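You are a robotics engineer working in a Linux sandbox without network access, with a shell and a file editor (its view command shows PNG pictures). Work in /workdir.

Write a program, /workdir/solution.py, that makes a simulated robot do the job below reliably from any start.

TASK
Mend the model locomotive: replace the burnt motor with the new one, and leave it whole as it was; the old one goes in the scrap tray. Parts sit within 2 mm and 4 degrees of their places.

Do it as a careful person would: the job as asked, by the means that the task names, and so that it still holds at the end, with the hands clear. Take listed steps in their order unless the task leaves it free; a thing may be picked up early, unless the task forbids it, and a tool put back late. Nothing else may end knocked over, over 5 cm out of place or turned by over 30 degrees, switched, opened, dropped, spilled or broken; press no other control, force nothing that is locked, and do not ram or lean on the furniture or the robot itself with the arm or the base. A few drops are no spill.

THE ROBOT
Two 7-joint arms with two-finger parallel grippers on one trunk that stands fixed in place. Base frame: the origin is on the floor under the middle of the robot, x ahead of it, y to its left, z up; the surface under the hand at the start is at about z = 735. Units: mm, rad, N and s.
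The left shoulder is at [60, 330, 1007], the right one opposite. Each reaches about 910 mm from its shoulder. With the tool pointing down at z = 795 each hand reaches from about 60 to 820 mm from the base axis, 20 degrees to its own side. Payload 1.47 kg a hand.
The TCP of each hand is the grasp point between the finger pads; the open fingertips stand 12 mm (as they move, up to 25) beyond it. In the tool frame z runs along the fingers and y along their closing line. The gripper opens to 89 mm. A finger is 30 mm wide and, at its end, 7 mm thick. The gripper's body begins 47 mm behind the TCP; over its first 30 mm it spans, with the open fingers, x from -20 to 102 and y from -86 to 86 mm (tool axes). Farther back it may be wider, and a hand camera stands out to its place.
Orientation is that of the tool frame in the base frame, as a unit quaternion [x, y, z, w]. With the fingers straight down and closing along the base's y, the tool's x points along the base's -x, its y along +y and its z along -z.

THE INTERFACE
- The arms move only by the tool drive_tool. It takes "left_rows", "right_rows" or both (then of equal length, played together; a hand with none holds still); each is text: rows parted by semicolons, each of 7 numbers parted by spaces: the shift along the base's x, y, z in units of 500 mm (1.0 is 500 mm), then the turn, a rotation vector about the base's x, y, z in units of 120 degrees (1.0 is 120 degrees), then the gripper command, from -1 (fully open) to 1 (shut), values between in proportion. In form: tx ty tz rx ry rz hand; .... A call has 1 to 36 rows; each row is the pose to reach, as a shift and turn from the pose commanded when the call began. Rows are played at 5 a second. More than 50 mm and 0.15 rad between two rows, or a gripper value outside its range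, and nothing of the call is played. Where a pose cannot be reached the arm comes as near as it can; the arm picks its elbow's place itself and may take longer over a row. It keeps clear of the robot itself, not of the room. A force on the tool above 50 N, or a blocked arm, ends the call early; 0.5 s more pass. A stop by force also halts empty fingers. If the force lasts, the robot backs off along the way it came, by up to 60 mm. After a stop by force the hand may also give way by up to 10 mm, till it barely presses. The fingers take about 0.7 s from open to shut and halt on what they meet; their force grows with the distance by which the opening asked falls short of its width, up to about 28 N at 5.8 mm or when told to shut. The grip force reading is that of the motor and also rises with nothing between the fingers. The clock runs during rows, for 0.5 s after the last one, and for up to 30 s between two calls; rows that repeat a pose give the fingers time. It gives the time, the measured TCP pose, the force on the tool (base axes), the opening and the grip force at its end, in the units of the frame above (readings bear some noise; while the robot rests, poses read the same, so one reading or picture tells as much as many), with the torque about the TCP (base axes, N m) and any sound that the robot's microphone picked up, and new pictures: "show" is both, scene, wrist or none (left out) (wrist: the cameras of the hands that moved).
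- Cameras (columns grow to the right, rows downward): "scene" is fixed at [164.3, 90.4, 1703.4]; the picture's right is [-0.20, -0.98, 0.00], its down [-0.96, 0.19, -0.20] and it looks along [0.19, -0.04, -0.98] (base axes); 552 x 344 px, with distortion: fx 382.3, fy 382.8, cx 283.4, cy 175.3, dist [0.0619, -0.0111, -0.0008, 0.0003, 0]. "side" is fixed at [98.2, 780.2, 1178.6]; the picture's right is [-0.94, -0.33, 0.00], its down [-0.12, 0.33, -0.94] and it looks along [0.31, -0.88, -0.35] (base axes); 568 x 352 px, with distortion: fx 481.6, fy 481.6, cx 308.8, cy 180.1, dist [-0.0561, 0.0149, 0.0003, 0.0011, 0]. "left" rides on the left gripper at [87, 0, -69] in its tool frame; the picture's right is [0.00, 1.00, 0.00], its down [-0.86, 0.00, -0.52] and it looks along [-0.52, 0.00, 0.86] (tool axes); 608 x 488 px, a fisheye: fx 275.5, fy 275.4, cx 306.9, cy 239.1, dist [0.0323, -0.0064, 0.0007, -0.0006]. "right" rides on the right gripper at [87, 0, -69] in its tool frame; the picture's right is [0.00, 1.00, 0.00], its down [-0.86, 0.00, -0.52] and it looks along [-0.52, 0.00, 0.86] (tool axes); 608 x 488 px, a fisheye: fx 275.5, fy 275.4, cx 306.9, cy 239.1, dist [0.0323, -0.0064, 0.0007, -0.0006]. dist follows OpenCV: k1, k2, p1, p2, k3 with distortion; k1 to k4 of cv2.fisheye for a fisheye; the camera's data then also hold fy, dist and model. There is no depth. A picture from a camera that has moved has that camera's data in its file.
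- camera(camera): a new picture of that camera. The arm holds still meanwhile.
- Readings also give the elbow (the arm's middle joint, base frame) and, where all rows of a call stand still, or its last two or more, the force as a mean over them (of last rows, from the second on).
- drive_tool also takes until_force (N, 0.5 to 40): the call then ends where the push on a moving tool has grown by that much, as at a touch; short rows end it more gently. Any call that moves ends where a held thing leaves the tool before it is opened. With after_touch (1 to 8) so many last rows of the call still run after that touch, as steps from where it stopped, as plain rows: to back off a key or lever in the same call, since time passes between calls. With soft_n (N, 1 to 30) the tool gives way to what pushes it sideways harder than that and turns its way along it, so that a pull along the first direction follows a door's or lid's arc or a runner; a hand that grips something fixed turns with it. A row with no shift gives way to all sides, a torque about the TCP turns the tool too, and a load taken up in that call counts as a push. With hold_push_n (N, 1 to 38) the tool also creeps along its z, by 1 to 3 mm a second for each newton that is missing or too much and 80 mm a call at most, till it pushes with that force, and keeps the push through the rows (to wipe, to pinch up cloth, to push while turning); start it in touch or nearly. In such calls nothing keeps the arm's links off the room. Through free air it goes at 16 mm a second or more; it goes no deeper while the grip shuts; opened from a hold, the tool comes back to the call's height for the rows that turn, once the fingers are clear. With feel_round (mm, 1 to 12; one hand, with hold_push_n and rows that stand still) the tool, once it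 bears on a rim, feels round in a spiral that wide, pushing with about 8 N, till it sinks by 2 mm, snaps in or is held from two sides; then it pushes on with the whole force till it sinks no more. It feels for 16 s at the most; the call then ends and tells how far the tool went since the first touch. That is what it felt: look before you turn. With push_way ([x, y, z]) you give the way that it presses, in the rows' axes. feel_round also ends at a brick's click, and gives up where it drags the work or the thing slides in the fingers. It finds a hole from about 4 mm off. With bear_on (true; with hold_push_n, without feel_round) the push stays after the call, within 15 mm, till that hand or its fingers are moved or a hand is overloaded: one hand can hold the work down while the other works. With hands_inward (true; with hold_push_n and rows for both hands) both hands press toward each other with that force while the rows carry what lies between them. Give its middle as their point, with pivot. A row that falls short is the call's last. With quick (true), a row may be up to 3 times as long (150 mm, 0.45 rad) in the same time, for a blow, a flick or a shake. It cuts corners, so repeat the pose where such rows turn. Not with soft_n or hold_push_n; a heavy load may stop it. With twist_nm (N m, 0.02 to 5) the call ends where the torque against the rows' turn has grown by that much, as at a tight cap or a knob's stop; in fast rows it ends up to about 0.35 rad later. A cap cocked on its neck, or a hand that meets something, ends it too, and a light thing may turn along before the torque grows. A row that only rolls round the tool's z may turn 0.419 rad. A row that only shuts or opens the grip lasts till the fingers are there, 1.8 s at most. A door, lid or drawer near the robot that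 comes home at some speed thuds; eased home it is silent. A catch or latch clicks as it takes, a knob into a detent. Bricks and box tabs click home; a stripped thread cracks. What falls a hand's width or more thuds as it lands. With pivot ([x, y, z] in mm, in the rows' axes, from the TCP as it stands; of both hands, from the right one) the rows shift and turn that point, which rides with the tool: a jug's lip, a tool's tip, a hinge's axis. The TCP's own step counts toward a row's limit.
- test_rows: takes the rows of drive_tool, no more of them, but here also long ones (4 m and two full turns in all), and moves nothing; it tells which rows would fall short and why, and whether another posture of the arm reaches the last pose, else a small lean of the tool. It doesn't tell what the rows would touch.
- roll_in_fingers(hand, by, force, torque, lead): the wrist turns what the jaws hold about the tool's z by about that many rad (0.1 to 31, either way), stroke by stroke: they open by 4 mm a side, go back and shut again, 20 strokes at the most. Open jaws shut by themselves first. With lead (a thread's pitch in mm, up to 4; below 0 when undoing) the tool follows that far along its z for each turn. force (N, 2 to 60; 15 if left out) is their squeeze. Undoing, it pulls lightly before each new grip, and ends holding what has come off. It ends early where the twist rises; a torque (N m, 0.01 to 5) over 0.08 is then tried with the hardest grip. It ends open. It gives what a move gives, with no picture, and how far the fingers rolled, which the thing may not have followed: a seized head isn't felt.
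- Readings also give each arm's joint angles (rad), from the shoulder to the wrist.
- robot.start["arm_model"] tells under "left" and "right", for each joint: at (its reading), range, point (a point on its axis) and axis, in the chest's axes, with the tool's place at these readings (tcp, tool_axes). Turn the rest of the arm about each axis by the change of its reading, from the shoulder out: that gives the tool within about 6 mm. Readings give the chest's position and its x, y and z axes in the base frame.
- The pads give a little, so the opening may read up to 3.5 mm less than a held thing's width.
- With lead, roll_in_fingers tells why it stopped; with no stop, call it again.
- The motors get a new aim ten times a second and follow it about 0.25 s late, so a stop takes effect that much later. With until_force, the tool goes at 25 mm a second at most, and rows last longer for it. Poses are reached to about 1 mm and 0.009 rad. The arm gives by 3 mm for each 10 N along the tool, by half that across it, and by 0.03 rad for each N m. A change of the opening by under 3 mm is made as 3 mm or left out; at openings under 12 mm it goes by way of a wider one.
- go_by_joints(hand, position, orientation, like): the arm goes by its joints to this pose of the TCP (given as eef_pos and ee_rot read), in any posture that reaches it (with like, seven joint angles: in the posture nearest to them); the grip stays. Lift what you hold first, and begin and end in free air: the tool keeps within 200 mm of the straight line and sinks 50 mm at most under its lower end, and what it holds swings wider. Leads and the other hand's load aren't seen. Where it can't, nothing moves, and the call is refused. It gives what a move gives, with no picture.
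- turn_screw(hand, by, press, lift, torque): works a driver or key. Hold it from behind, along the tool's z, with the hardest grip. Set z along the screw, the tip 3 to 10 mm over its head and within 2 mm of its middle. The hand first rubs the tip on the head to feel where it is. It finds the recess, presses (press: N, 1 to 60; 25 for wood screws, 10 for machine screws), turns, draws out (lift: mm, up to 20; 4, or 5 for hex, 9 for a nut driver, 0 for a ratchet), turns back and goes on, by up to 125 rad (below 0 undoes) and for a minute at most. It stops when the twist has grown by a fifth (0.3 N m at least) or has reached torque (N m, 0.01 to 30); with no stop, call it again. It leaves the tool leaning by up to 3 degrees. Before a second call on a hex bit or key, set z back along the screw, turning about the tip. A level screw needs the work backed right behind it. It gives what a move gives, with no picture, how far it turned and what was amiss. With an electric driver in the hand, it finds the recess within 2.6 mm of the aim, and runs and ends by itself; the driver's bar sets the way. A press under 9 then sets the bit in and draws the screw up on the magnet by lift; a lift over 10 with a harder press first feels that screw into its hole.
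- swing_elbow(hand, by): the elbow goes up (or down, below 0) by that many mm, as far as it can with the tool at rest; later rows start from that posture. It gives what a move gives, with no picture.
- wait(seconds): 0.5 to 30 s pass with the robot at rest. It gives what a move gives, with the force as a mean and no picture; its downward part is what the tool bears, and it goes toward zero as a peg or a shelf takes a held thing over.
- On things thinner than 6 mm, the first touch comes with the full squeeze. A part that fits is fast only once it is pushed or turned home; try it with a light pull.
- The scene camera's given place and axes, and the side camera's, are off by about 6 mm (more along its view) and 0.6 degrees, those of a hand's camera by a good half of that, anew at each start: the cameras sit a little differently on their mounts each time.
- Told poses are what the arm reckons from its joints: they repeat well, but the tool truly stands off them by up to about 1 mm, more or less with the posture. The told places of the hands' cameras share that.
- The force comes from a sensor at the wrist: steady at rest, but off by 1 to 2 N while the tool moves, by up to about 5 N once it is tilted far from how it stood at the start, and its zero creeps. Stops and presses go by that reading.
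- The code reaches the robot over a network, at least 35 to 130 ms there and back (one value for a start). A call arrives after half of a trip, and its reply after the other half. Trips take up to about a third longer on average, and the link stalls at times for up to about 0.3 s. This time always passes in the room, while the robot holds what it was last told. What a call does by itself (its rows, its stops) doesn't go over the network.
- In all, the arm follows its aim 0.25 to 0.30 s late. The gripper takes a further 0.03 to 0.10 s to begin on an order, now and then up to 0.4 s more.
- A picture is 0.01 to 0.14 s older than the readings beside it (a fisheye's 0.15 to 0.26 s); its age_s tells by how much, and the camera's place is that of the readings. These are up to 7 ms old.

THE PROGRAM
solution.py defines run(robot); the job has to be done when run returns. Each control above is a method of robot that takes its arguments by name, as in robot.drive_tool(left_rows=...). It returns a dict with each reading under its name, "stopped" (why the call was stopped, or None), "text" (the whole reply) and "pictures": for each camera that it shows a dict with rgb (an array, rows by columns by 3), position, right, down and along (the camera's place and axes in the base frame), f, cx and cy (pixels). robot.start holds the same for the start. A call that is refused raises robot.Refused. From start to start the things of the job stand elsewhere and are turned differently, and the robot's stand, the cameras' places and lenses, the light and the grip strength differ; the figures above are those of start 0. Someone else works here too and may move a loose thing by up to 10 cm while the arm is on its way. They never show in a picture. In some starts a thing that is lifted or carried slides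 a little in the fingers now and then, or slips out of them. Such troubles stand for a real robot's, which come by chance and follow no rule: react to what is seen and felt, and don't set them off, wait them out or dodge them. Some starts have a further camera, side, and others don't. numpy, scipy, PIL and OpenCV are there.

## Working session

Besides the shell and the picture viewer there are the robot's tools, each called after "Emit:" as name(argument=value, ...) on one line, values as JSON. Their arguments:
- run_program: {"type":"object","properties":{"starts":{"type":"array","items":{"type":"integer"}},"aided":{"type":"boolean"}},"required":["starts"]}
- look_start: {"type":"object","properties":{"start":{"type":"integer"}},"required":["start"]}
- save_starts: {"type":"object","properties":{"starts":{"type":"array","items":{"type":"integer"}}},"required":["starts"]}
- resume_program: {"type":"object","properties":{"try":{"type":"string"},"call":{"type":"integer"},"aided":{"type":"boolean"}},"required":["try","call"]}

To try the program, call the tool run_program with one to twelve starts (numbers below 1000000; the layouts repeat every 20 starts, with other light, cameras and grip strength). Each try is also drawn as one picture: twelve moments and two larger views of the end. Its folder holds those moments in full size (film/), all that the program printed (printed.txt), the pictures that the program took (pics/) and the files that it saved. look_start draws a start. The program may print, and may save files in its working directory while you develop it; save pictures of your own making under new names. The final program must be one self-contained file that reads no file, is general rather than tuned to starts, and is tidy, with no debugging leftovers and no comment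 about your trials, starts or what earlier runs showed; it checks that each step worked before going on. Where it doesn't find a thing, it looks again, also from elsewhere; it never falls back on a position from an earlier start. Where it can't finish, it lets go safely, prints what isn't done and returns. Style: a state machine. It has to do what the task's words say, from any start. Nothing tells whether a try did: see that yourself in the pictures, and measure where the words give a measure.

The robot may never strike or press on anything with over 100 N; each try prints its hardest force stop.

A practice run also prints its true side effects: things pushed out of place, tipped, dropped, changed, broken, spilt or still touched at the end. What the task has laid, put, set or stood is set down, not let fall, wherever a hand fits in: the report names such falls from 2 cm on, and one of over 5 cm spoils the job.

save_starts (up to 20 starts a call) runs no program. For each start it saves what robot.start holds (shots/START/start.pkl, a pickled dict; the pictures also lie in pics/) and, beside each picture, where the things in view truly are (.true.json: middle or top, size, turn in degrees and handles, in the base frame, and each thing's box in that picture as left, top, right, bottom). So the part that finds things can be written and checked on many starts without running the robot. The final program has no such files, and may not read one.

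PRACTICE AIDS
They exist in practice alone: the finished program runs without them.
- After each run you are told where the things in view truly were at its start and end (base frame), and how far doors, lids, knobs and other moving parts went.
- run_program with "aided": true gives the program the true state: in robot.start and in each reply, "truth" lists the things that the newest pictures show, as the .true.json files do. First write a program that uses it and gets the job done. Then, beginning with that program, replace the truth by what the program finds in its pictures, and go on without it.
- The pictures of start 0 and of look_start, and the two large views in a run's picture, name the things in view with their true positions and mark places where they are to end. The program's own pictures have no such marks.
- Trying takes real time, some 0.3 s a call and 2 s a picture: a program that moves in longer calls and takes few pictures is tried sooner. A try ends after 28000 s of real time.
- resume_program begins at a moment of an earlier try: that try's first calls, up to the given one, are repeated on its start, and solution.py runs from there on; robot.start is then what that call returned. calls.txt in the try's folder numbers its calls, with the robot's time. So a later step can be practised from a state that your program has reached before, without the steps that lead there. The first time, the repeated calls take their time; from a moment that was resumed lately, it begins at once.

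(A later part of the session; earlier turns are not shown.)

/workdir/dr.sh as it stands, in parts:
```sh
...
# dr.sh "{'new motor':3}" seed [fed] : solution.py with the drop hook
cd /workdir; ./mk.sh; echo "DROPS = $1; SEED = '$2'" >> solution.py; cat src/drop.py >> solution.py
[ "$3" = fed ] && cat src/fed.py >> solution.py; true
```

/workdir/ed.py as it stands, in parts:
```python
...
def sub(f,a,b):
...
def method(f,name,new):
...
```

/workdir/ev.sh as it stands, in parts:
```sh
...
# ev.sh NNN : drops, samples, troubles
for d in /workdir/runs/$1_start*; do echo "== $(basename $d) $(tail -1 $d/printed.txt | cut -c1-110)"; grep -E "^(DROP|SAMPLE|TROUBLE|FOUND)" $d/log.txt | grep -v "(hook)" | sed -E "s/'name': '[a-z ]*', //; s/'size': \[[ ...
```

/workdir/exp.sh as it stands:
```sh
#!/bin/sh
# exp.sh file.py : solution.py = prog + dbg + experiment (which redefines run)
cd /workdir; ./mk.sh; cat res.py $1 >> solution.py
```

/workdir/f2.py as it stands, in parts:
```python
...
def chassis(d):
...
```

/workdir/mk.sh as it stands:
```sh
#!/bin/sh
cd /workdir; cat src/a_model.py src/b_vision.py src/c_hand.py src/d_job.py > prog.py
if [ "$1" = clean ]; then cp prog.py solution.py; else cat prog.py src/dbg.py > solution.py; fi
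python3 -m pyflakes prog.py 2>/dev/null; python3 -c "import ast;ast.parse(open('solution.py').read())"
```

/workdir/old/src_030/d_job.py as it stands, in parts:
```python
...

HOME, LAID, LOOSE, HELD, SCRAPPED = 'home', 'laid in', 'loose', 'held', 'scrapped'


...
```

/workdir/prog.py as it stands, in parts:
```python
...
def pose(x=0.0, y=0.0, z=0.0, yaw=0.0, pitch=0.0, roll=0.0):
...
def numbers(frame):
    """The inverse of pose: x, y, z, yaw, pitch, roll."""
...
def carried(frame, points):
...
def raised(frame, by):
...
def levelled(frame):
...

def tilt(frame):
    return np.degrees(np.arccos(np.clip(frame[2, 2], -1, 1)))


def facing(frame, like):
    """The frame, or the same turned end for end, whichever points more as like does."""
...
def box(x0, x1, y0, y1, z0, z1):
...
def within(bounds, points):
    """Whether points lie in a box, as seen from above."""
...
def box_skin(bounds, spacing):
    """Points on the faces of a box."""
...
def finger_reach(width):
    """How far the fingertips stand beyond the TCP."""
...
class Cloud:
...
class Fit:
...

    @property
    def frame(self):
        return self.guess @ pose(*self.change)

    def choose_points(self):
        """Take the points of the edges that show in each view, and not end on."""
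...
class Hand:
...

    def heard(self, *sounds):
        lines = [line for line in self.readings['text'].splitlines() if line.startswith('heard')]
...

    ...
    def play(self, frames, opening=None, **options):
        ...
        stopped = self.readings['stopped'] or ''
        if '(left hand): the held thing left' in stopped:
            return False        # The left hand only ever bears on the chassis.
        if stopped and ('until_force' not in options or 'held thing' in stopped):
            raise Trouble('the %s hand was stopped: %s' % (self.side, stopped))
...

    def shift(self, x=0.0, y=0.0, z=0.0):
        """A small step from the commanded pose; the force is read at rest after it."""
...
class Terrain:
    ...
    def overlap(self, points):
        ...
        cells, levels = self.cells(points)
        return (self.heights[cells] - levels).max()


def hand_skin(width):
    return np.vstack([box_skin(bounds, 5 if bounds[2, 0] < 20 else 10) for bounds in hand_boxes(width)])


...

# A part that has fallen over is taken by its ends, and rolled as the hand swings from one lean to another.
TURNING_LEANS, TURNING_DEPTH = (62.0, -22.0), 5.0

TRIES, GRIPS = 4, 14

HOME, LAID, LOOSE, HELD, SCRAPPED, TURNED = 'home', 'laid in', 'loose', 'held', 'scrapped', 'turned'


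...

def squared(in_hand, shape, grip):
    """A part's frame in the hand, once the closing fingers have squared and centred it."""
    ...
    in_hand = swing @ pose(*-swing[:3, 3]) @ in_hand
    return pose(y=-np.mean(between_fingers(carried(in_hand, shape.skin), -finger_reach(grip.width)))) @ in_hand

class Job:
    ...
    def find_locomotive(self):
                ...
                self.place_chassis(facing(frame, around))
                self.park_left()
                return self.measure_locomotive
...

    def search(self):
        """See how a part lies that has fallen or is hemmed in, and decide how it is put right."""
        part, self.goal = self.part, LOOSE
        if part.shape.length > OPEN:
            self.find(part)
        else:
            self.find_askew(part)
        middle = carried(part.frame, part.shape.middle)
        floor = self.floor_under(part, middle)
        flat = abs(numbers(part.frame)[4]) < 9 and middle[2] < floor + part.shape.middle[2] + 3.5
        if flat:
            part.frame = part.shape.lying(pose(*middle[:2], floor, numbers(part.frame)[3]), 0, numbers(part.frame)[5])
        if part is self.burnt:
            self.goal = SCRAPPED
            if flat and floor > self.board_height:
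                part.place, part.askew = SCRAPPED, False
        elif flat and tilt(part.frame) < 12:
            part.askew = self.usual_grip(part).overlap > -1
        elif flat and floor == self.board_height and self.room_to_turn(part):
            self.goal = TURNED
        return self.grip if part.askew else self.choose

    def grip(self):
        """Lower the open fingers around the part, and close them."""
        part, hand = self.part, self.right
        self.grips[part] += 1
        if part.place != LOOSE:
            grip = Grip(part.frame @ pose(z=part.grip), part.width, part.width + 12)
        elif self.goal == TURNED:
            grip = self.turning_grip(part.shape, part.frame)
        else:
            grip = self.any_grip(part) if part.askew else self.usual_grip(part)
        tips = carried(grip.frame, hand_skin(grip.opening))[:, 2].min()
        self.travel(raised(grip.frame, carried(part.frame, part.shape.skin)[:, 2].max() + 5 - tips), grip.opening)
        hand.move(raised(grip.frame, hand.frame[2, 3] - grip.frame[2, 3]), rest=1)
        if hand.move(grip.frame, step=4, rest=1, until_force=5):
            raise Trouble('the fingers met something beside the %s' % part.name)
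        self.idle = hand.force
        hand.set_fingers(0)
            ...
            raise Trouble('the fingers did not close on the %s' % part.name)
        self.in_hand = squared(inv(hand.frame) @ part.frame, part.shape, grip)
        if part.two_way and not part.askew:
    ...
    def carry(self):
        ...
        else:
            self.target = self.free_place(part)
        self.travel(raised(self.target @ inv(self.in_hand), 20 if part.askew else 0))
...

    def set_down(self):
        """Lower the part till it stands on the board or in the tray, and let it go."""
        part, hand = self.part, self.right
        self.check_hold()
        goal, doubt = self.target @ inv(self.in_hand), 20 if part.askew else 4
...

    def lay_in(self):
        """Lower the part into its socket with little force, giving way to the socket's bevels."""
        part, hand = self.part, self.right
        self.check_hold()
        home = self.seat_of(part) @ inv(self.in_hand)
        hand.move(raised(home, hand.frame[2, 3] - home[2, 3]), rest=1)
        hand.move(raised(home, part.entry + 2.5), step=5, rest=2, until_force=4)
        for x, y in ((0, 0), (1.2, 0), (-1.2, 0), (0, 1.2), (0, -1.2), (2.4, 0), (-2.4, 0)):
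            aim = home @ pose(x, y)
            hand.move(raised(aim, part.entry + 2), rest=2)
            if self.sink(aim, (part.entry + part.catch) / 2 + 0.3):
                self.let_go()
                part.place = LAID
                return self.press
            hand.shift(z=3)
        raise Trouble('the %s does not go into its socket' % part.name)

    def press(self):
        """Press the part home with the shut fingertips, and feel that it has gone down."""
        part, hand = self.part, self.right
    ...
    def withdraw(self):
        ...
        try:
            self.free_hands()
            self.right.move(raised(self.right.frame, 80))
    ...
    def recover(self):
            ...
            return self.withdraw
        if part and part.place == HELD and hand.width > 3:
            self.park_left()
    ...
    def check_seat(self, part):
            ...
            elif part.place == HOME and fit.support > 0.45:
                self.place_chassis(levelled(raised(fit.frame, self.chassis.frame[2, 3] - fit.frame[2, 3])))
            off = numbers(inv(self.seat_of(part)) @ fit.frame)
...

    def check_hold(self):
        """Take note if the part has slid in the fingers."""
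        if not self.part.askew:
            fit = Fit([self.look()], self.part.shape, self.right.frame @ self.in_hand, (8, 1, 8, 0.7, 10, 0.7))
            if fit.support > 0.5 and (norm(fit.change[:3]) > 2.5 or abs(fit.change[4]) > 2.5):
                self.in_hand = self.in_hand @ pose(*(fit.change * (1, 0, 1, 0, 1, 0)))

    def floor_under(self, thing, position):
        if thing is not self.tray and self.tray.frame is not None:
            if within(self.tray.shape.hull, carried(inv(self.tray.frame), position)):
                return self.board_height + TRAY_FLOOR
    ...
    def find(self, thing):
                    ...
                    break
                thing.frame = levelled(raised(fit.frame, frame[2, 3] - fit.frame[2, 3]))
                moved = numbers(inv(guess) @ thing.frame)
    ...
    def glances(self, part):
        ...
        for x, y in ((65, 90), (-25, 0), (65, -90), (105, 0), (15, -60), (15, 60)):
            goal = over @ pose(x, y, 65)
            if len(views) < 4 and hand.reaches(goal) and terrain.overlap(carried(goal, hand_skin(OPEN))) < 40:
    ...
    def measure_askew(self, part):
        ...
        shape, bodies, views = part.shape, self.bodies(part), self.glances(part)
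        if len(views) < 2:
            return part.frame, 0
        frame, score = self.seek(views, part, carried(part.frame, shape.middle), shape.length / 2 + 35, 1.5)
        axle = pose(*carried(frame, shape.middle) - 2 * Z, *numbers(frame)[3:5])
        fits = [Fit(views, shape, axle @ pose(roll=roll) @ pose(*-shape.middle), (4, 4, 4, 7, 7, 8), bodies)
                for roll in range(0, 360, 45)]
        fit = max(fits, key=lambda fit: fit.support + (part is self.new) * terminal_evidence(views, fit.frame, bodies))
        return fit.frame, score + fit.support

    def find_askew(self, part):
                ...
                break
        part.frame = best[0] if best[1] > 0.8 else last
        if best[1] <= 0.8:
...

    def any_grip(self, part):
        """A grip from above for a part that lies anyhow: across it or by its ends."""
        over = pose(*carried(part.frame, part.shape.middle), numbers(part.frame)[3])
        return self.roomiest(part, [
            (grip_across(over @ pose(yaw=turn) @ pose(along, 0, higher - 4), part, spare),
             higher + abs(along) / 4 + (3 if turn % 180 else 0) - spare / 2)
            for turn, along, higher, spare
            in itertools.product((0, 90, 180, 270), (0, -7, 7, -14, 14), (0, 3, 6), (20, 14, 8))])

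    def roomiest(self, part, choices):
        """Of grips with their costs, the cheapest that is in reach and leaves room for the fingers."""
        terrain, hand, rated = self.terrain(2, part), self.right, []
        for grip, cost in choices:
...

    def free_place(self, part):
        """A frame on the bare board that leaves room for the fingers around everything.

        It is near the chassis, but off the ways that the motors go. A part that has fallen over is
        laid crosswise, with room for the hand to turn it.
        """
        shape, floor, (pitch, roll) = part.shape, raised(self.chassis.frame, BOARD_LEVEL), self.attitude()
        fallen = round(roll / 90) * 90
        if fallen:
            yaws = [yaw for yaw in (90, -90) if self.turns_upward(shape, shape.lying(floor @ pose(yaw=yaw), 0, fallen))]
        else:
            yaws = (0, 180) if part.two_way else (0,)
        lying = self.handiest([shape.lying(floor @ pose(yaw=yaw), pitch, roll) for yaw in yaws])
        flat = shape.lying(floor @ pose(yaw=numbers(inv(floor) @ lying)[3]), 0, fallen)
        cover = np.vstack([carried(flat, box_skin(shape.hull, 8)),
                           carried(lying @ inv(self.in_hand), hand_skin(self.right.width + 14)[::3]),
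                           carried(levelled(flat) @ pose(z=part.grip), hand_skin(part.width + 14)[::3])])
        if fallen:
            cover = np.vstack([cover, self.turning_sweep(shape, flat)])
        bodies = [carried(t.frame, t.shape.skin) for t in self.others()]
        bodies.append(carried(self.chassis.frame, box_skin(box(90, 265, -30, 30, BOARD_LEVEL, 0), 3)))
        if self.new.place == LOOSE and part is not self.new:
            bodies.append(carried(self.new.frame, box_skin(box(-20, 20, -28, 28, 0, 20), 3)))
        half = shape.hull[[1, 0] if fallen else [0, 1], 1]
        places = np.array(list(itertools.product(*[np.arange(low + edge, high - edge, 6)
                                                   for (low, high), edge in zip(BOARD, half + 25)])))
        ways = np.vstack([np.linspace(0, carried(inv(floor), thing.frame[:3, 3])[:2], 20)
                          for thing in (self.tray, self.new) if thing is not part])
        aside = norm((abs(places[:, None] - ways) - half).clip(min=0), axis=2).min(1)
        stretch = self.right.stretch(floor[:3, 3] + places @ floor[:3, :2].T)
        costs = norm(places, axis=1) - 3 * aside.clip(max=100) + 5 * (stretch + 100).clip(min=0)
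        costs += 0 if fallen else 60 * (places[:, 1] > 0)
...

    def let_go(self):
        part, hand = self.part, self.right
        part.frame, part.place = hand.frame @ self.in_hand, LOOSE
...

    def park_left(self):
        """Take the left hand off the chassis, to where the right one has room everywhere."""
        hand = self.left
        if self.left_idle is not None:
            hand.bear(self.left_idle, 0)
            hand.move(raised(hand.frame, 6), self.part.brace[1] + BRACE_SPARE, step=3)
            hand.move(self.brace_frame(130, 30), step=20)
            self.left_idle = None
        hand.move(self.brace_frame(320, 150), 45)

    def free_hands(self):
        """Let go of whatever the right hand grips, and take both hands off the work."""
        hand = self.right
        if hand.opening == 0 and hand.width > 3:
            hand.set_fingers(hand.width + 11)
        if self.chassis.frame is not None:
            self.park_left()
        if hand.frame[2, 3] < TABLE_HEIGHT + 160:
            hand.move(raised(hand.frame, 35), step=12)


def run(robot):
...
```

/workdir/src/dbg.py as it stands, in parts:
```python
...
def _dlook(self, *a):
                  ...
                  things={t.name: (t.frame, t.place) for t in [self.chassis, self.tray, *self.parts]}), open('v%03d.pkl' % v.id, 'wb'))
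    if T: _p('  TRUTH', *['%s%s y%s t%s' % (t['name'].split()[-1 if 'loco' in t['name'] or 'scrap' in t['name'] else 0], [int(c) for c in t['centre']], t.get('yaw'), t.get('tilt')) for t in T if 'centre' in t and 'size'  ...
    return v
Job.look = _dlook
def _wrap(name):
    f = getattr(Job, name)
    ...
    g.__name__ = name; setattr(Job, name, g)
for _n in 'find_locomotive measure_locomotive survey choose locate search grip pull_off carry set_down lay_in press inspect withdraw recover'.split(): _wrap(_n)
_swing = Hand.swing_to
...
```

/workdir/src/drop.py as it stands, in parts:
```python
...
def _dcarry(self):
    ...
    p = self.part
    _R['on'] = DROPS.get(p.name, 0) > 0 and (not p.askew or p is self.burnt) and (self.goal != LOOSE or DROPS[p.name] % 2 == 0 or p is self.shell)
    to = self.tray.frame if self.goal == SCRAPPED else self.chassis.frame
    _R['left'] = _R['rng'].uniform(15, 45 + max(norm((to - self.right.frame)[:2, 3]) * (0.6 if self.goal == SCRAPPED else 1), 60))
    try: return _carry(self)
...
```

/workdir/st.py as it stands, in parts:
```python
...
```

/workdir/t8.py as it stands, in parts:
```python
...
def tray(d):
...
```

```bash
cd /workdir
cat > e.py <<'EOF'
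from ed import *
sub(D,'''# A part that has fallen over is taken by its ends, and rolled as the hand swings from one lean to another.
TURNING_LEANS, TURNING_DEPTH = (62.0, -22.0), 5.0
''','''# A part that has fallen over is handed to the left hand, which takes it by its end and rolls it upright.
HANDOVER = (20.0, 50.0, 95.0)
''')
for n in 'turning_axle turning_grip turned turning_sweep turns_upward room_to_turn'.split(): method(D,n,'')
sub(D,'''HOME, LAID, LOOSE, HELD, SCRAPPED, TURNED = 'home', 'laid in', 'loose', 'held', 'scrapped', 'turned'
''','''HOME, LAID, LOOSE, HELD, SCRAPPED = 'home', 'laid in', 'loose', 'held', 'scrapped'
''')
method(D,'search','''
    def search(self):
        """See how a part lies that has fallen or is hemmed in, and decide how it is put right."""
        part = self.part
        self.goal = SCRAPPED if part is self.burnt else LOOSE
        if part is not self.burnt and norm((part.frame - self.chassis.frame)[:2, 3]) < 15 and self.check_seat(part):
            part.place, part.askew = LAID, False
            return self.choose
        self.find_askew(part)
        middle, (yaw, pitch, roll) = carried(part.frame, part.shape.middle), numbers(part.frame)[3:]
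        floor = self.floor_under(part, middle)
        lying = part.shape.lying(pose(*middle[:2], floor, yaw), 0, roll)
        if abs(pitch) < 450 / part.shape.length and middle[2] < carried(lying, part.shape.middle)[2] + 4:
            part.frame = lying
            if part is self.burnt and floor > self.board_height:
                part.place, part.askew = SCRAPPED, False
            elif part is not self.burnt and abs(roll) < 12:
                part.askew = self.usual_grip(part).overlap > -1
        if not part.askew:
            return self.choose
        return self.grip if self.in_socket(part) or self.any_grip(part).overlap < 0 else self.drag

    def drag(self):
        """Bear on a hemmed-in part with the shut fingertips, and draw it into the open."""
        part, hand = self.part, self.right
        self.grips[part] += 1
        skin, middle = carried(part.frame, part.shape.skin), carried(part.frame, part.shape.middle)
        top = skin[norm((skin - middle)[:, :2], axis=1) < 14, 2].max()
        tips = facing(pose(*middle[:2], top, numbers(part.frame)[3]), pose(yaw=135))
        self.travel(tips @ pose(z=finger_reach(0) + 8), 0)
        if not hand.touch(hand.frame[2, 3] - finger_reach(0) - top + 8):
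            raise Trouble('the top of the %s is not felt' % part.name)
        shift = self.way_out(part)
        hand.play(hand.way(pose(*shift) @ hand.frame, 2.5), hold_push_n=4)
        part.frame = pose(*shift) @ part.frame
        hand.move(raised(hand.frame, 25))
        return self.choose
''')
sub(D,'''        elif self.goal == TURNED:
            grip = self.turning_grip(part.shape, part.frame)
''','')
sub(D,'''        elif self.goal == TURNED:
            self.target = self.turned(part.shape, part.frame)
''','''        elif self.can_be_turned(part):
            return self.turn_over
''')
sub(D,'''    def set_down(self):
''','''    def turn_over(self):
        """Hand the part to the left hand by its end, let that roll it upright, and take it back."""
        part, right, left = self.part, self.right, self.left
        shape, held = part.shape, facing(self.in_hand, pose())
        depth = min(20, shape.length / 2 - 17.5)
        end = pose(*carried(held, shape.middle + (shape.length / 2 - depth, 0, 0)), pitch=90)
        self.travel(self.chassis.frame @ pose(*HANDOVER, 0, BRACE_LEAN) @ inv(end))
        taking, width = right.frame @ end @ pose(z=finger_reach(20)), np.ptp(shape.hull[1])
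        first, turn = {1: (90, -90), -1: (90, 90)}.get(round(numbers(held)[5] / 90), (180, -180))
        left.move(taking @ pose(z=60), width + 14)
        left.roll(first)
        if left.move(taking @ pose(yaw=first), step=5, rest=1, until_force=3):
            raise Trouble('the left hand met the %s' % part.name)
        left.set_fingers(0)
        if left.width < 8:
            raise Trouble('the left hand did not get the %s' % part.name)
        in_left, part.place = inv(left.frame) @ right.frame @ self.in_hand, LOOSE
        part.frame = raised(self.chassis.frame @ pose(*HANDOVER[:2]), BOARD_LEVEL)
        right.set_fingers(right.width + 14)
        right.move(right.frame @ pose(z=50), part.width + 18, step=12)
        left.roll(turn)
        part.frame = left.frame @ in_left
        if right.move(facing(part.frame, right.frame) @ pose(-4, 0, part.grip), step=4, rest=1, until_force=3):
            raise Trouble('the right hand met the %s' % part.name)
        right.set_fingers(0)
        if abs(right.width - part.width + 1) > 3:
            raise Trouble('the right hand did not get the %s back' % part.name)
        self.in_hand, part.place = squared(inv(right.frame) @ part.frame, shape, part.width), HELD
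        self.park_left()
        return self.carry

    def set_down(self):
''')
sub(D,"def squared(in_hand, shape, grip):","def squared(in_hand, shape, width):")
sub(D,"-finger_reach(grip.width)))) @ in_hand","-finger_reach(width)))) @ in_hand")
sub(D,"part.frame, part.shape, grip)","part.frame, part.shape, grip.width)")
method(D,'any_grip','''
    def any_grip(self, part):
        """A grip from above for a part that lies anyhow: across it or by its ends."""
        middle = carried(part.frame, part.shape.middle)
        skin = carried(part.frame, part.shape.skin)
        under = pose(*middle[:2], skin[norm((skin - middle)[:, :2], axis=1) < 20, 2].min(), numbers(part.frame)[3])
        return self.roomiest(part, [
            (grip_across(under @ pose(yaw=turn) @ pose(along, 0, height), part, spare),
             height + abs(along + 4) / 4 + (5 if turn % 180 else 0) - spare / 2)
            for turn, along, height, spare
            in itertools.product((0, 90, 180, 270), (-4, 4, -12, 12), (3, 7), (20, 14, 8))])
''')
sub(D,'''    def free_place(self, part):
''','''    def can_be_turned(self, part):
        """Whether the held part has fallen over, and is held level, with its end free for the left hand."""
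        lengthwise = abs(self.in_hand[0, 0]) > 0.99 and carried(self.in_hand, part.shape.middle)[0] > 2
        return lengthwise and tilt(self.in_hand) > 45 and self.setbacks[part] <= TRIES

    def way_out(self, part):
        """The shift along the board that takes a part farthest from other things without running into them."""
        skin = carried(part.frame, part.shape.skin[::3])
        low = skin * (1, 1, 0) + (0, 0, self.board_height)
        close, wide = self.terrain(0, part), self.terrain(16, part)

        def cost(shift):
            blocked = max(close.share_in(skin + share * shift + 2 * Z) for share in (0.25, 0.5, 0.75, 1))
            off_board = np.mean(~within(BOARD, carried(inv(self.chassis.frame), skin + shift)))
            return 10 * blocked + wide.share_in(low + shift) + off_board + norm(shift) / 300

        angles = np.radians(np.arange(0, 360, 15))
        return min((length * np.array([np.cos(angle), np.sin(angle), 0]) for angle in angles for length in (25, 40, 60)),
                   key=cost)

    def free_place(self, part):
''')
method(D,'free_place','''
    def free_place(self, part):
        """A frame on the bare board that leaves room for the fingers around everything.

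        It is near the chassis and within easy reach, but off the ways that the motors go.
        """
        shape, floor = part.shape, raised(self.chassis.frame, BOARD_LEVEL)
        lying = self.handiest([shape.lying(floor @ pose(yaw=yaw), *self.attitude())
                               for yaw in ((0, 180) if part.two_way else (0,))])
        cover = np.vstack([carried(lying, box_skin(shape.hull, 8)),
                           carried(lying @ inv(self.in_hand), hand_skin(self.right.width + 14)[::3]),
                           carried(floor @ pose(z=part.grip), hand_skin(part.width + 14)[::3])])
        bodies = [carried(thing.frame, thing.shape.skin) for thing in self.others()]
        bodies.append(carried(self.chassis.frame, box_skin(box(90, 265, -30, 30, BOARD_LEVEL, 0), 3)))
        if self.new.place == LOOSE and part is not self.new:
            bodies.append(carried(self.new.frame, box_skin(box(-20, 20, -28, 28, 0, 20), 3)))
        half = shape.hull[:2, 1]
        places = np.array(list(itertools.product(*[np.arange(low + edge, high - edge, 6)
                                                   for (low, high), edge in zip(BOARD, half + 25)])))
        ways = np.vstack([np.linspace(0, carried(inv(floor), thing.frame[:3, 3])[:2], 20)
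                          for thing in (self.tray, self.new) if thing is not part])
        aside = norm((abs(places[:, None] - ways) - half).clip(min=0), axis=2).min(1)
        shifts = places @ floor[:3, :2].T
        costs = (norm(places, axis=1) - 3 * aside.clip(max=100) + 60 * (places[:, 1] > 0)
                 + 5 * (self.right.stretch(floor[:3, 3] + shifts) + 100).clip(min=0))
        terrains = [Terrain(self.chassis.frame, bodies, margin) for margin in (26, 14, 8)]
        for place, terrain in zip(*np.divmod(np.argsort(costs[:, None] + (0, 50, 200), axis=None), 3)):
            if terrains[terrain].overlap(cover + shifts[place]) < -1:
                return pose(*shifts[place]) @ lying
        raise Trouble('there is no room for the %s' % part.name)
''')
sub(C,'''        return (self.heights[cells] - levels).max()
''','''        return (self.heights[cells] - levels).max()

    def share_in(self, points):
        cells, levels = self.cells(points)
        return np.mean(self.heights[cells] > levels)
''')
sub(C,'''    def shift(self, x=0.0''','''    def roll(self, angle):
        """Turn about the fingers' direction."""
        steps = np.linspace(0, angle, int(abs(angle) / 7.5) + 2)[1:]
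        self.play([self.frame @ pose(yaw=step) for step in (*steps, angle)])

    def shift(self, x=0.0''')
method(D,'park_left','''
    def park_left(self):
        """Take the left hand off the chassis or the part, to where the right one has room everywhere."""
        hand, parked = self.left, self.brace_frame(320, 150)
        if self.left_idle is not None:
            hand.bear(self.left_idle, 0)
            hand.move(raised(hand.frame, 6), self.part.brace[1] + BRACE_SPARE, step=3)
            hand.move(self.brace_frame(130, 30), step=20)
            self.left_idle = None
        rolled = (numbers(inv(parked) @ hand.frame)[3] + 90) % 360 - 90
        if hand.holds and self.part.place != HELD:
            hand.roll(-rolled)
            hand.touch(140)
            rolled = 0
        if hand.holds or rolled > 10:
            hand.set_fingers(hand.width + 14)
            hand.move(hand.frame @ pose(z=60), step=15)
            hand.roll(-rolled)
        hand.move(parked, 45)
''')
sub(C,'''    def heard(self''','''    @property
    def holds(self):
        return self.opening == 0 and self.width > 3

    def heard(self''')
method(D,'free_hands','''
    def free_hands(self):
        """Let go of whatever the hands grip, and take them off the work."""
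        hand = self.right
        if hand.holds:
            hand.set_fingers(hand.width + 11)
        if self.chassis.frame is not None:
            self.park_left()
        if hand.frame[2, 3] < TABLE_HEIGHT + 160:
            hand.move(raised(hand.frame, 35), step=12)
''')
sub(D,"part.place == HELD and hand.width > 3:","part.place == HELD and hand.holds:")
sub(C,'''        if '(left hand): the held thing left' in stopped:
            return False        # The left hand only ever bears on the chassis.
''','''        if '(left hand): the held thing left' in stopped and self.opening:
            return False        # It held nothing, but bore on the chassis with its fingers apart.
''')
sub(D,"goal = over @ pose(x, y, 65)","goal = over @ pose(x, y, 45 + 0.35 * part.shape.length)")
sub(D,"part.frame = best[0] if best[1] > 0.8 else last","part.frame = facing(best[0], last) if best[1] > 0.8 else last")
# in-hand slide, and never lift the chassis by a part
method(D,'check_hold','''
    def check_hold(self):
        """Take note of how far the part has slid in the fingers."""
        if not self.part.askew:
            fit = Fit([self.look()], self.part.shape, self.right.frame @ self.in_hand, (8, 1, 8, 0.7, 10, 0.7))
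            x, _, z, _, pitch, _ = fit.change
            if fit.support > 0.5:
                self.in_hand = self.in_hand @ pose(x * (abs(x) > 2.5), 0, (z - 0.5) * (abs(z - 0.5) > 1),
                                                   pitch=pitch * (abs(pitch) > 2))
''')
method(D,'lay_in','''
    def lay_in(self):
        """Lower the part into its socket with little force, giving way to the socket's bevels."""
        part, hand = self.part, self.right
        self.check_hold()
        home = self.seat_of(part) @ inv(self.in_hand)
        hand.move(raised(home, hand.frame[2, 3] - home[2, 3]), rest=1)
        hand.move(raised(home, part.entry + 2.5), step=5, rest=2, until_force=4)
        for x, y in ((0, 0), (1.2, 0), (-1.2, 0), (0, 1.2), (0, -1.2), (2.4, 0), (-2.4, 0)):
            aim = self.seat_of(part) @ pose(x, y) @ inv(self.in_hand)
            hand.move(raised(aim, part.entry + 2), rest=2)
            idle = hand.force
            if self.sink(aim, (part.entry + part.catch) / 2 + 0.3) or self.sticks(idle):
                self.let_go()
                part.place = LAID
                return self.press
            self.check_hold()
        raise Trouble('the %s does not go into its socket' % part.name)
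''')
sub(D,'''    def let_go(self):
''','''    def sticks(self, idle):
        """Lift the held part a little; if the chassis hangs on it, lower it again and tell so."""
        hand = self.right
        for _ in range(3):
            hand.shift(z=1.7)
            if hand.force[2] - idle[2] < -1.5:
                return hand.bear(idle, 3)
        return False

    def let_go(self):
''')
sub(G,"locate search grip pull_off carry","locate search drag grip pull_off carry turn_over")
sub(G,"def _wrap(name):","""_fa = Job.find_askew
def _dfa(self, part):
    first, guess = _J['v'] + 1, part.frame
    try: _fa(self, part)
    finally:
        nm = {'weight': 'bridge'}.get(part.name, part.name.split()[0]); t = _J.get('T', {}).get(nm)
        if t:
            _p('SAMPLE', part.name, first, _J['v'], t, 'call', _J['n'], 'guess', numbers(guess).round(1).tolist())
            n = numbers(part.frame); _p('FOUND', part.name, 'at', carried(inv(self.chassis.frame), t['centre']).round(), 'err', (carried(part.frame, part.shape.middle) - t['centre']).round(), 'yaw%+.0f pitch%+.0f roll%+.0f tilt %.0f/%d' % ((n[3] - t['yaw'] + 90) % 180 - 90, n[4], n[5], tilt(part.frame), t['tilt']), 'scores', *_J.pop('S', []), 'v', first, 'call', _J['n'])
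Job.find_askew = _dfa
_ma = Job.measure_askew
def _dma(self, part):
    f, s = _ma(self, part); _J.setdefault('S', []).append('%.2f' % s); return f, s
Job.measure_askew = _dma
def _wrap(name):""")
sub(G,"    if T: _p('  TRUTH'","""    for t in T or []:
        for nm in ('bridge', 'new', 'burnt', 'shell', 'decoder'):
            if nm in t['name'] and 'centre' in t: _J.setdefault('T', {})[nm] = t
    if T: _p('  TRUTH'""")
s=open('src/drop.py').read()
s=s.replace("(self.goal != LOOSE or DROPS[p.name] % 2 == 0 or p is self.shell)","(self.goal != LOOSE or DROPS[p.name] % 2 == 0)")
s=s.replace("to = self.tray.frame if self.goal == SCRAPPED else self.chassis.frame","to = self.tray.frame if self.goal == SCRAPPED else self.chassis.frame if self.goal == HOME else self.free_place(p)")
s=s.replace("_R['rng'].uniform(15, 45 + max(norm((to - self.right.frame)[:2, 3]) * (0.6 if self.goal == SCRAPPED else 1), 60))","_R['rng'].uniform(15, 40 + max(norm((to - self.right.frame)[:2, 3]) * (0.6 if self.goal == SCRAPPED else 1), 60))")
open('src/drop.py','w').write(s)
EOF
python3 e.py && sed -i 's/(DROP|SAMPLE|TROUBLE|FOUND)/(TROUBLE|FOUND|STATE (drag|turn_over))/; s/s\/guess.\*\/\//s\/ t=.*\/\//' ev.sh && cat ev.sh && ./mk.sh && python3 st.py runs/034_start101/v026.pkl > x4.py && cat x4.py && sed -n 283,300p runs/034_start101/log.txt | grep "^    " | cut -c1-80
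```

```text
#!/bin/sh
# ev.sh NNN : drops, samples, troubles
for d in /workdir/runs/$1_start*; do echo "== $(basename $d) $(tail -1 $d/printed.txt | cut -c1-110)"; grep -E "^(TROUBLE|FOUND|STATE (drag|turn_over))" $d/log.txt | grep -v "(hook)" | sed -E "s/'name': '[a-z ]*', //; s/'size': \[[^]]*\], //; s/\.0//g; s/'//g; s/ t=.*//" | cut -c1-${2:-150}; done
MOUNT = [0.482, 1.502, -7.563, 0.103, -0.04, 0.399]
THINGS = {'chassis': ([399.3, -34.94, 768.9, 90.11, 0.0, 0.0], 'loose'), 'scrap tray': ([293.01, -39.68, 743.9, -60.0, 0.0, 0.0], 'loose'), 'burnt motor': ([355.15, -24.48, 764.35, -35.78, 11.47, 180.0], 'loose'), 'new motor': ([344.67, -204.02, 743.9, 10.0, 0.0, 0.0], 'loose'), 'weight': ([308.57, 108.31, 743.9, 89.92, 0.0, 0.0], 'loose'), 'decoder': ([477.92, 98.8, 743.9, 92.01, 0.0, 0.0], 'loose'), 'shell': ([471.56, -191.53, 743.9, 90.06, 0.0, 0.0], 'loose')}
    184 r n12 [ 353.   -24.6  809.3 -128.7   -0.1   -0. ] e [-0.1  0.2  0.1  0. 
    185 r n1 [ 352.9  -24.6  809.4 -128.8   -0.1   -0. ] e [-0.   0.2  0.2 -0.1 
    186 r n4 [ 352.9  -24.2  792.3 -128.8   -0.1   -0. ] e [-0.3 -0.1  0.  -0.1 
    187 r n2 [ 352.8  -24.2  792.4 -128.8   -0.1   -0. ] e [-0.3 -0.2  0.1 -0.1 
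    188 r n5 [ 352.8  -24.8  789.2 -128.6    0.2    0.4] e [ 0.2  0.2 10.9  0.1 
    189 l n1 [398.6 299.9 943.8  90.5  61.9   0.4] e [-0.   0.1 -0.2  0.2 -0.1  
    190 r n3 [ 352.3  -24.9  824.2 -128.6    0.3    0.1] e [ 0.7 -0.4  0.1 -0.  
    191 r n12 [ 352.1  -24.8  998.6 -128.6    0.3    0.1] e [ 0.  -0.2 -0.3 -0. 
    192 r n19 [ 380.1  -84.9  998.9 -270.2   -0.    -0.2] e [ 0.1 -0.7 -0.  -0.3
```

```bash
cd /workdir && cat > e.py <<'EOF'
from ed import *
sub(D,'''        if len(views) < 2:
            return part.frame, 0
''','''        if len(views) < 2:
            return part.frame, 0
        for thing in self.others(part, self.chassis):
            if thing.place == LOOSE and not thing.askew and norm((thing.frame - part.frame)[:2, 3]) < 130:
                fit = Fit(views, thing.shape, thing.frame, (7, 7, 0.7, 6, 0.7, 0.7), self.bodies(thing))
                if fit.support > 0.45:
                    thing.frame = level_like(fit.frame, thing.frame)
''')
sub(A,'''def tilt(''','''def level_like(frame, other):
    """The frame made level, at the height of the other."""
    return levelled(raised(frame, other[2, 3] - frame[2, 3]))


def tilt(''')
s=open(D).read()
s=s.replace("levelled(raised(fit.frame, self.chassis.frame[2, 3] - fit.frame[2, 3]))","level_like(fit.frame, self.chassis.frame)").replace("levelled(raised(fit.frame, frame[2, 3] - fit.frame[2, 3]))","level_like(fit.frame, frame)")
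open(D,'w').write(s)
sub(G,"_J['v'] + 1, part.frame","_J.get('v', 0) + 1, part.frame")
EOF
python3 e.py; cat >> x4.py <<'EOF'
def run(robot):
    job = resumed(robot, MOUNT, THINGS); job.left.opening = 45
    job.part = job.burnt; job.burnt.askew = True
    job.find_locomotive = job.choose
    job.run()
EOF
./exp.sh x4.py
```

```text
(no output)
```

Emit:
resume_program(try="034_start101", call=183, aided=true)

```text
start 101: the program ran to its end; ended at 726 s after 272 calls; force stops 0; side effects: none; picture: runs/035_start101/film.png
truly, at the start (base frame, mm): new motor middle [343.0, -204.0, 754.0], turned -172.0 degrees; locomotive shell middle [400.0, -35.0, 790.0], turned -90.0 degrees; scrap tray top [295.0, -42.0, 748.0], turned 119.0 degrees; locomotive leaflet middle [617.0, -35.0, 877.0], turned -90.0 degrees; locomotive chassis middle [400.0, -35.0, 770.0], turned -90.0 degrees; cream project board middle [460.0, -35.0, 749.0], turned -90.0 degrees; scrap tray middle [295.0, -42.0, 756.0], turned 119.0 degrees; blue lead middle [490.0, 371.0, 737.0]; yellow lead middle [575.0, 371.0, 737.0]
truly, at the end (base frame, mm): new motor middle [401.0, -34.0, 775.0], turned 91.0 degrees; locomotive shell middle [400.0, -34.0, 790.0], turned -90.0 degrees; burnt motor middle [291.0, -43.0, 758.0], turned -62.0 degrees; scrap tray top [293.0, -43.0, 748.0], turned 118.0 degrees; scrap tray middle [293.0, -43.0, 756.0], turned 118.0 degrees; locomotive chassis middle [400.0, -34.0, 770.0], turned -90.0 degrees; blue lead middle [490.0, 371.0, 737.0]; cream project board middle [460.0, -35.0, 749.0], turned -90.0 degrees; yellow lead middle [575.0, 371.0, 737.0]; blue plug middle [470.0, 525.0, 741.0], turned -180.0 degrees; blue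 plug middle [510.0, 525.0, 741.0], turned -180.0 degrees; locomotive leaflet middle [617.0, -35.0, 877.0], turned -90.0 degrees; yellow plug middle [555.0, 525.0, 741.0], turned -180.0 degrees; yellow plug middle [595.0, 525.0, 741.0], turned -180.0 degrees
The locomotive is mended.
```

```bash
cd /workdir && ls && cat mk.sh dr.sh ev.sh && wc -l src/*.py && ./ev.sh 035
```

```text
011_start0.mount
011_start9.mount
base.py
c1.py
c2.py
chk.py
core.py
dimfit.py
dr.sh
e.py
e1.py
e10.py
e2.py
e3.py
e4.py
e5.py
e6.py
e7.py
e8.py
e9.py
ed.py
ev.sh
exp.sh
f1.py
f2.py
f3.py
f4.py
f5.py
fin.py
fin2.py
geo.py
ik.py
lg.sh
m.png
m2.png
m_cha.png
m_dec.png
m_mot.png
m_wei.png
mk.sh
mo.py
mont.py
mv.py
o1.txt
o2.txt
off.py
old
ov.py
ov0.png
ov1.png
pics
prog.py
prog_v1.py
res.py
runs
seg.sh
shots
sm.sh
smp.py
solution.py
src
st.py
start0
t1.py
t10.py
t11.py
t12.py
t13.py
t14.py
t15.py
t16.py
t17.py
t18.py
t19.py
t2.py
t20.py
t3.py
t4.py
t5.py
t6.py
t7.py
t8.py
t9.py
tr.py
x1.py
x2.py
x3.py
x4.py
#!/bin/sh
cd /workdir; cat src/a_model.py src/b_vision.py src/c_hand.py src/d_job.py > prog.py
if [ "$1" = clean ]; then cp prog.py solution.py; else cat prog.py src/dbg.py > solution.py; fi
python3 -m pyflakes prog.py 2>/dev/null; python3 -c "import ast;ast.parse(open('solution.py').read())"
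#!/bin/sh
# dr.sh "{'new motor':3}" seed [fed] : solution.py with the drop hook
cd /workdir; ./mk.sh; echo "DROPS = $1; SEED = '$2'" >> solution.py; cat src/drop.py >> solution.py
[ "$3" = fed ] && cat src/fed.py >> solution.py; true
#!/bin/sh
# ev.sh NNN : drops, samples, troubles
for d in /workdir/runs/$1_start*; do echo "== $(basename $d) $(tail -1 $d/printed.txt | cut -c1-110)"; grep -E "^(TROUBLE|FOUND|STATE (drag|turn_over))" $d/log.txt | grep -v "(hook)" | sed -E "s/'name': '[a-z ]*', //; s/'size': \[[^]]*\], //; s/\.0//g; s/'//g; s/ t=.*//" | cut -c1-${2:-150}; done
  238 src/a_model.py
  295 src/b_vision.py
  179 src/c_hand.py
  862 src/d_job.py
   62 src/dbg.py
   37 src/drop.py
   20 src/fed.py
 1693 total
== 035_start101 The locomotive is mended.
FOUND burnt motor at [ 10.  46. -15.] err [ 1. -1.  1.] yaw+2 pitch+6 roll+1 tilt 6/0 scores 1.25 v 1 call 15
STATE drag burnt motor
FOUND burnt motor at [ 67.  60. -15.] err [ 1. -1.  1.] yaw+1 pitch+2 roll-0 tilt 2/0 scores 1.64 v 8 call 36
FOUND burnt motor at [ -8. 108. -11.] err [ 1. -1.  1.] yaw+0 pitch+0 roll+1 tilt 1/0 scores 1.63 v 16 call 68
```

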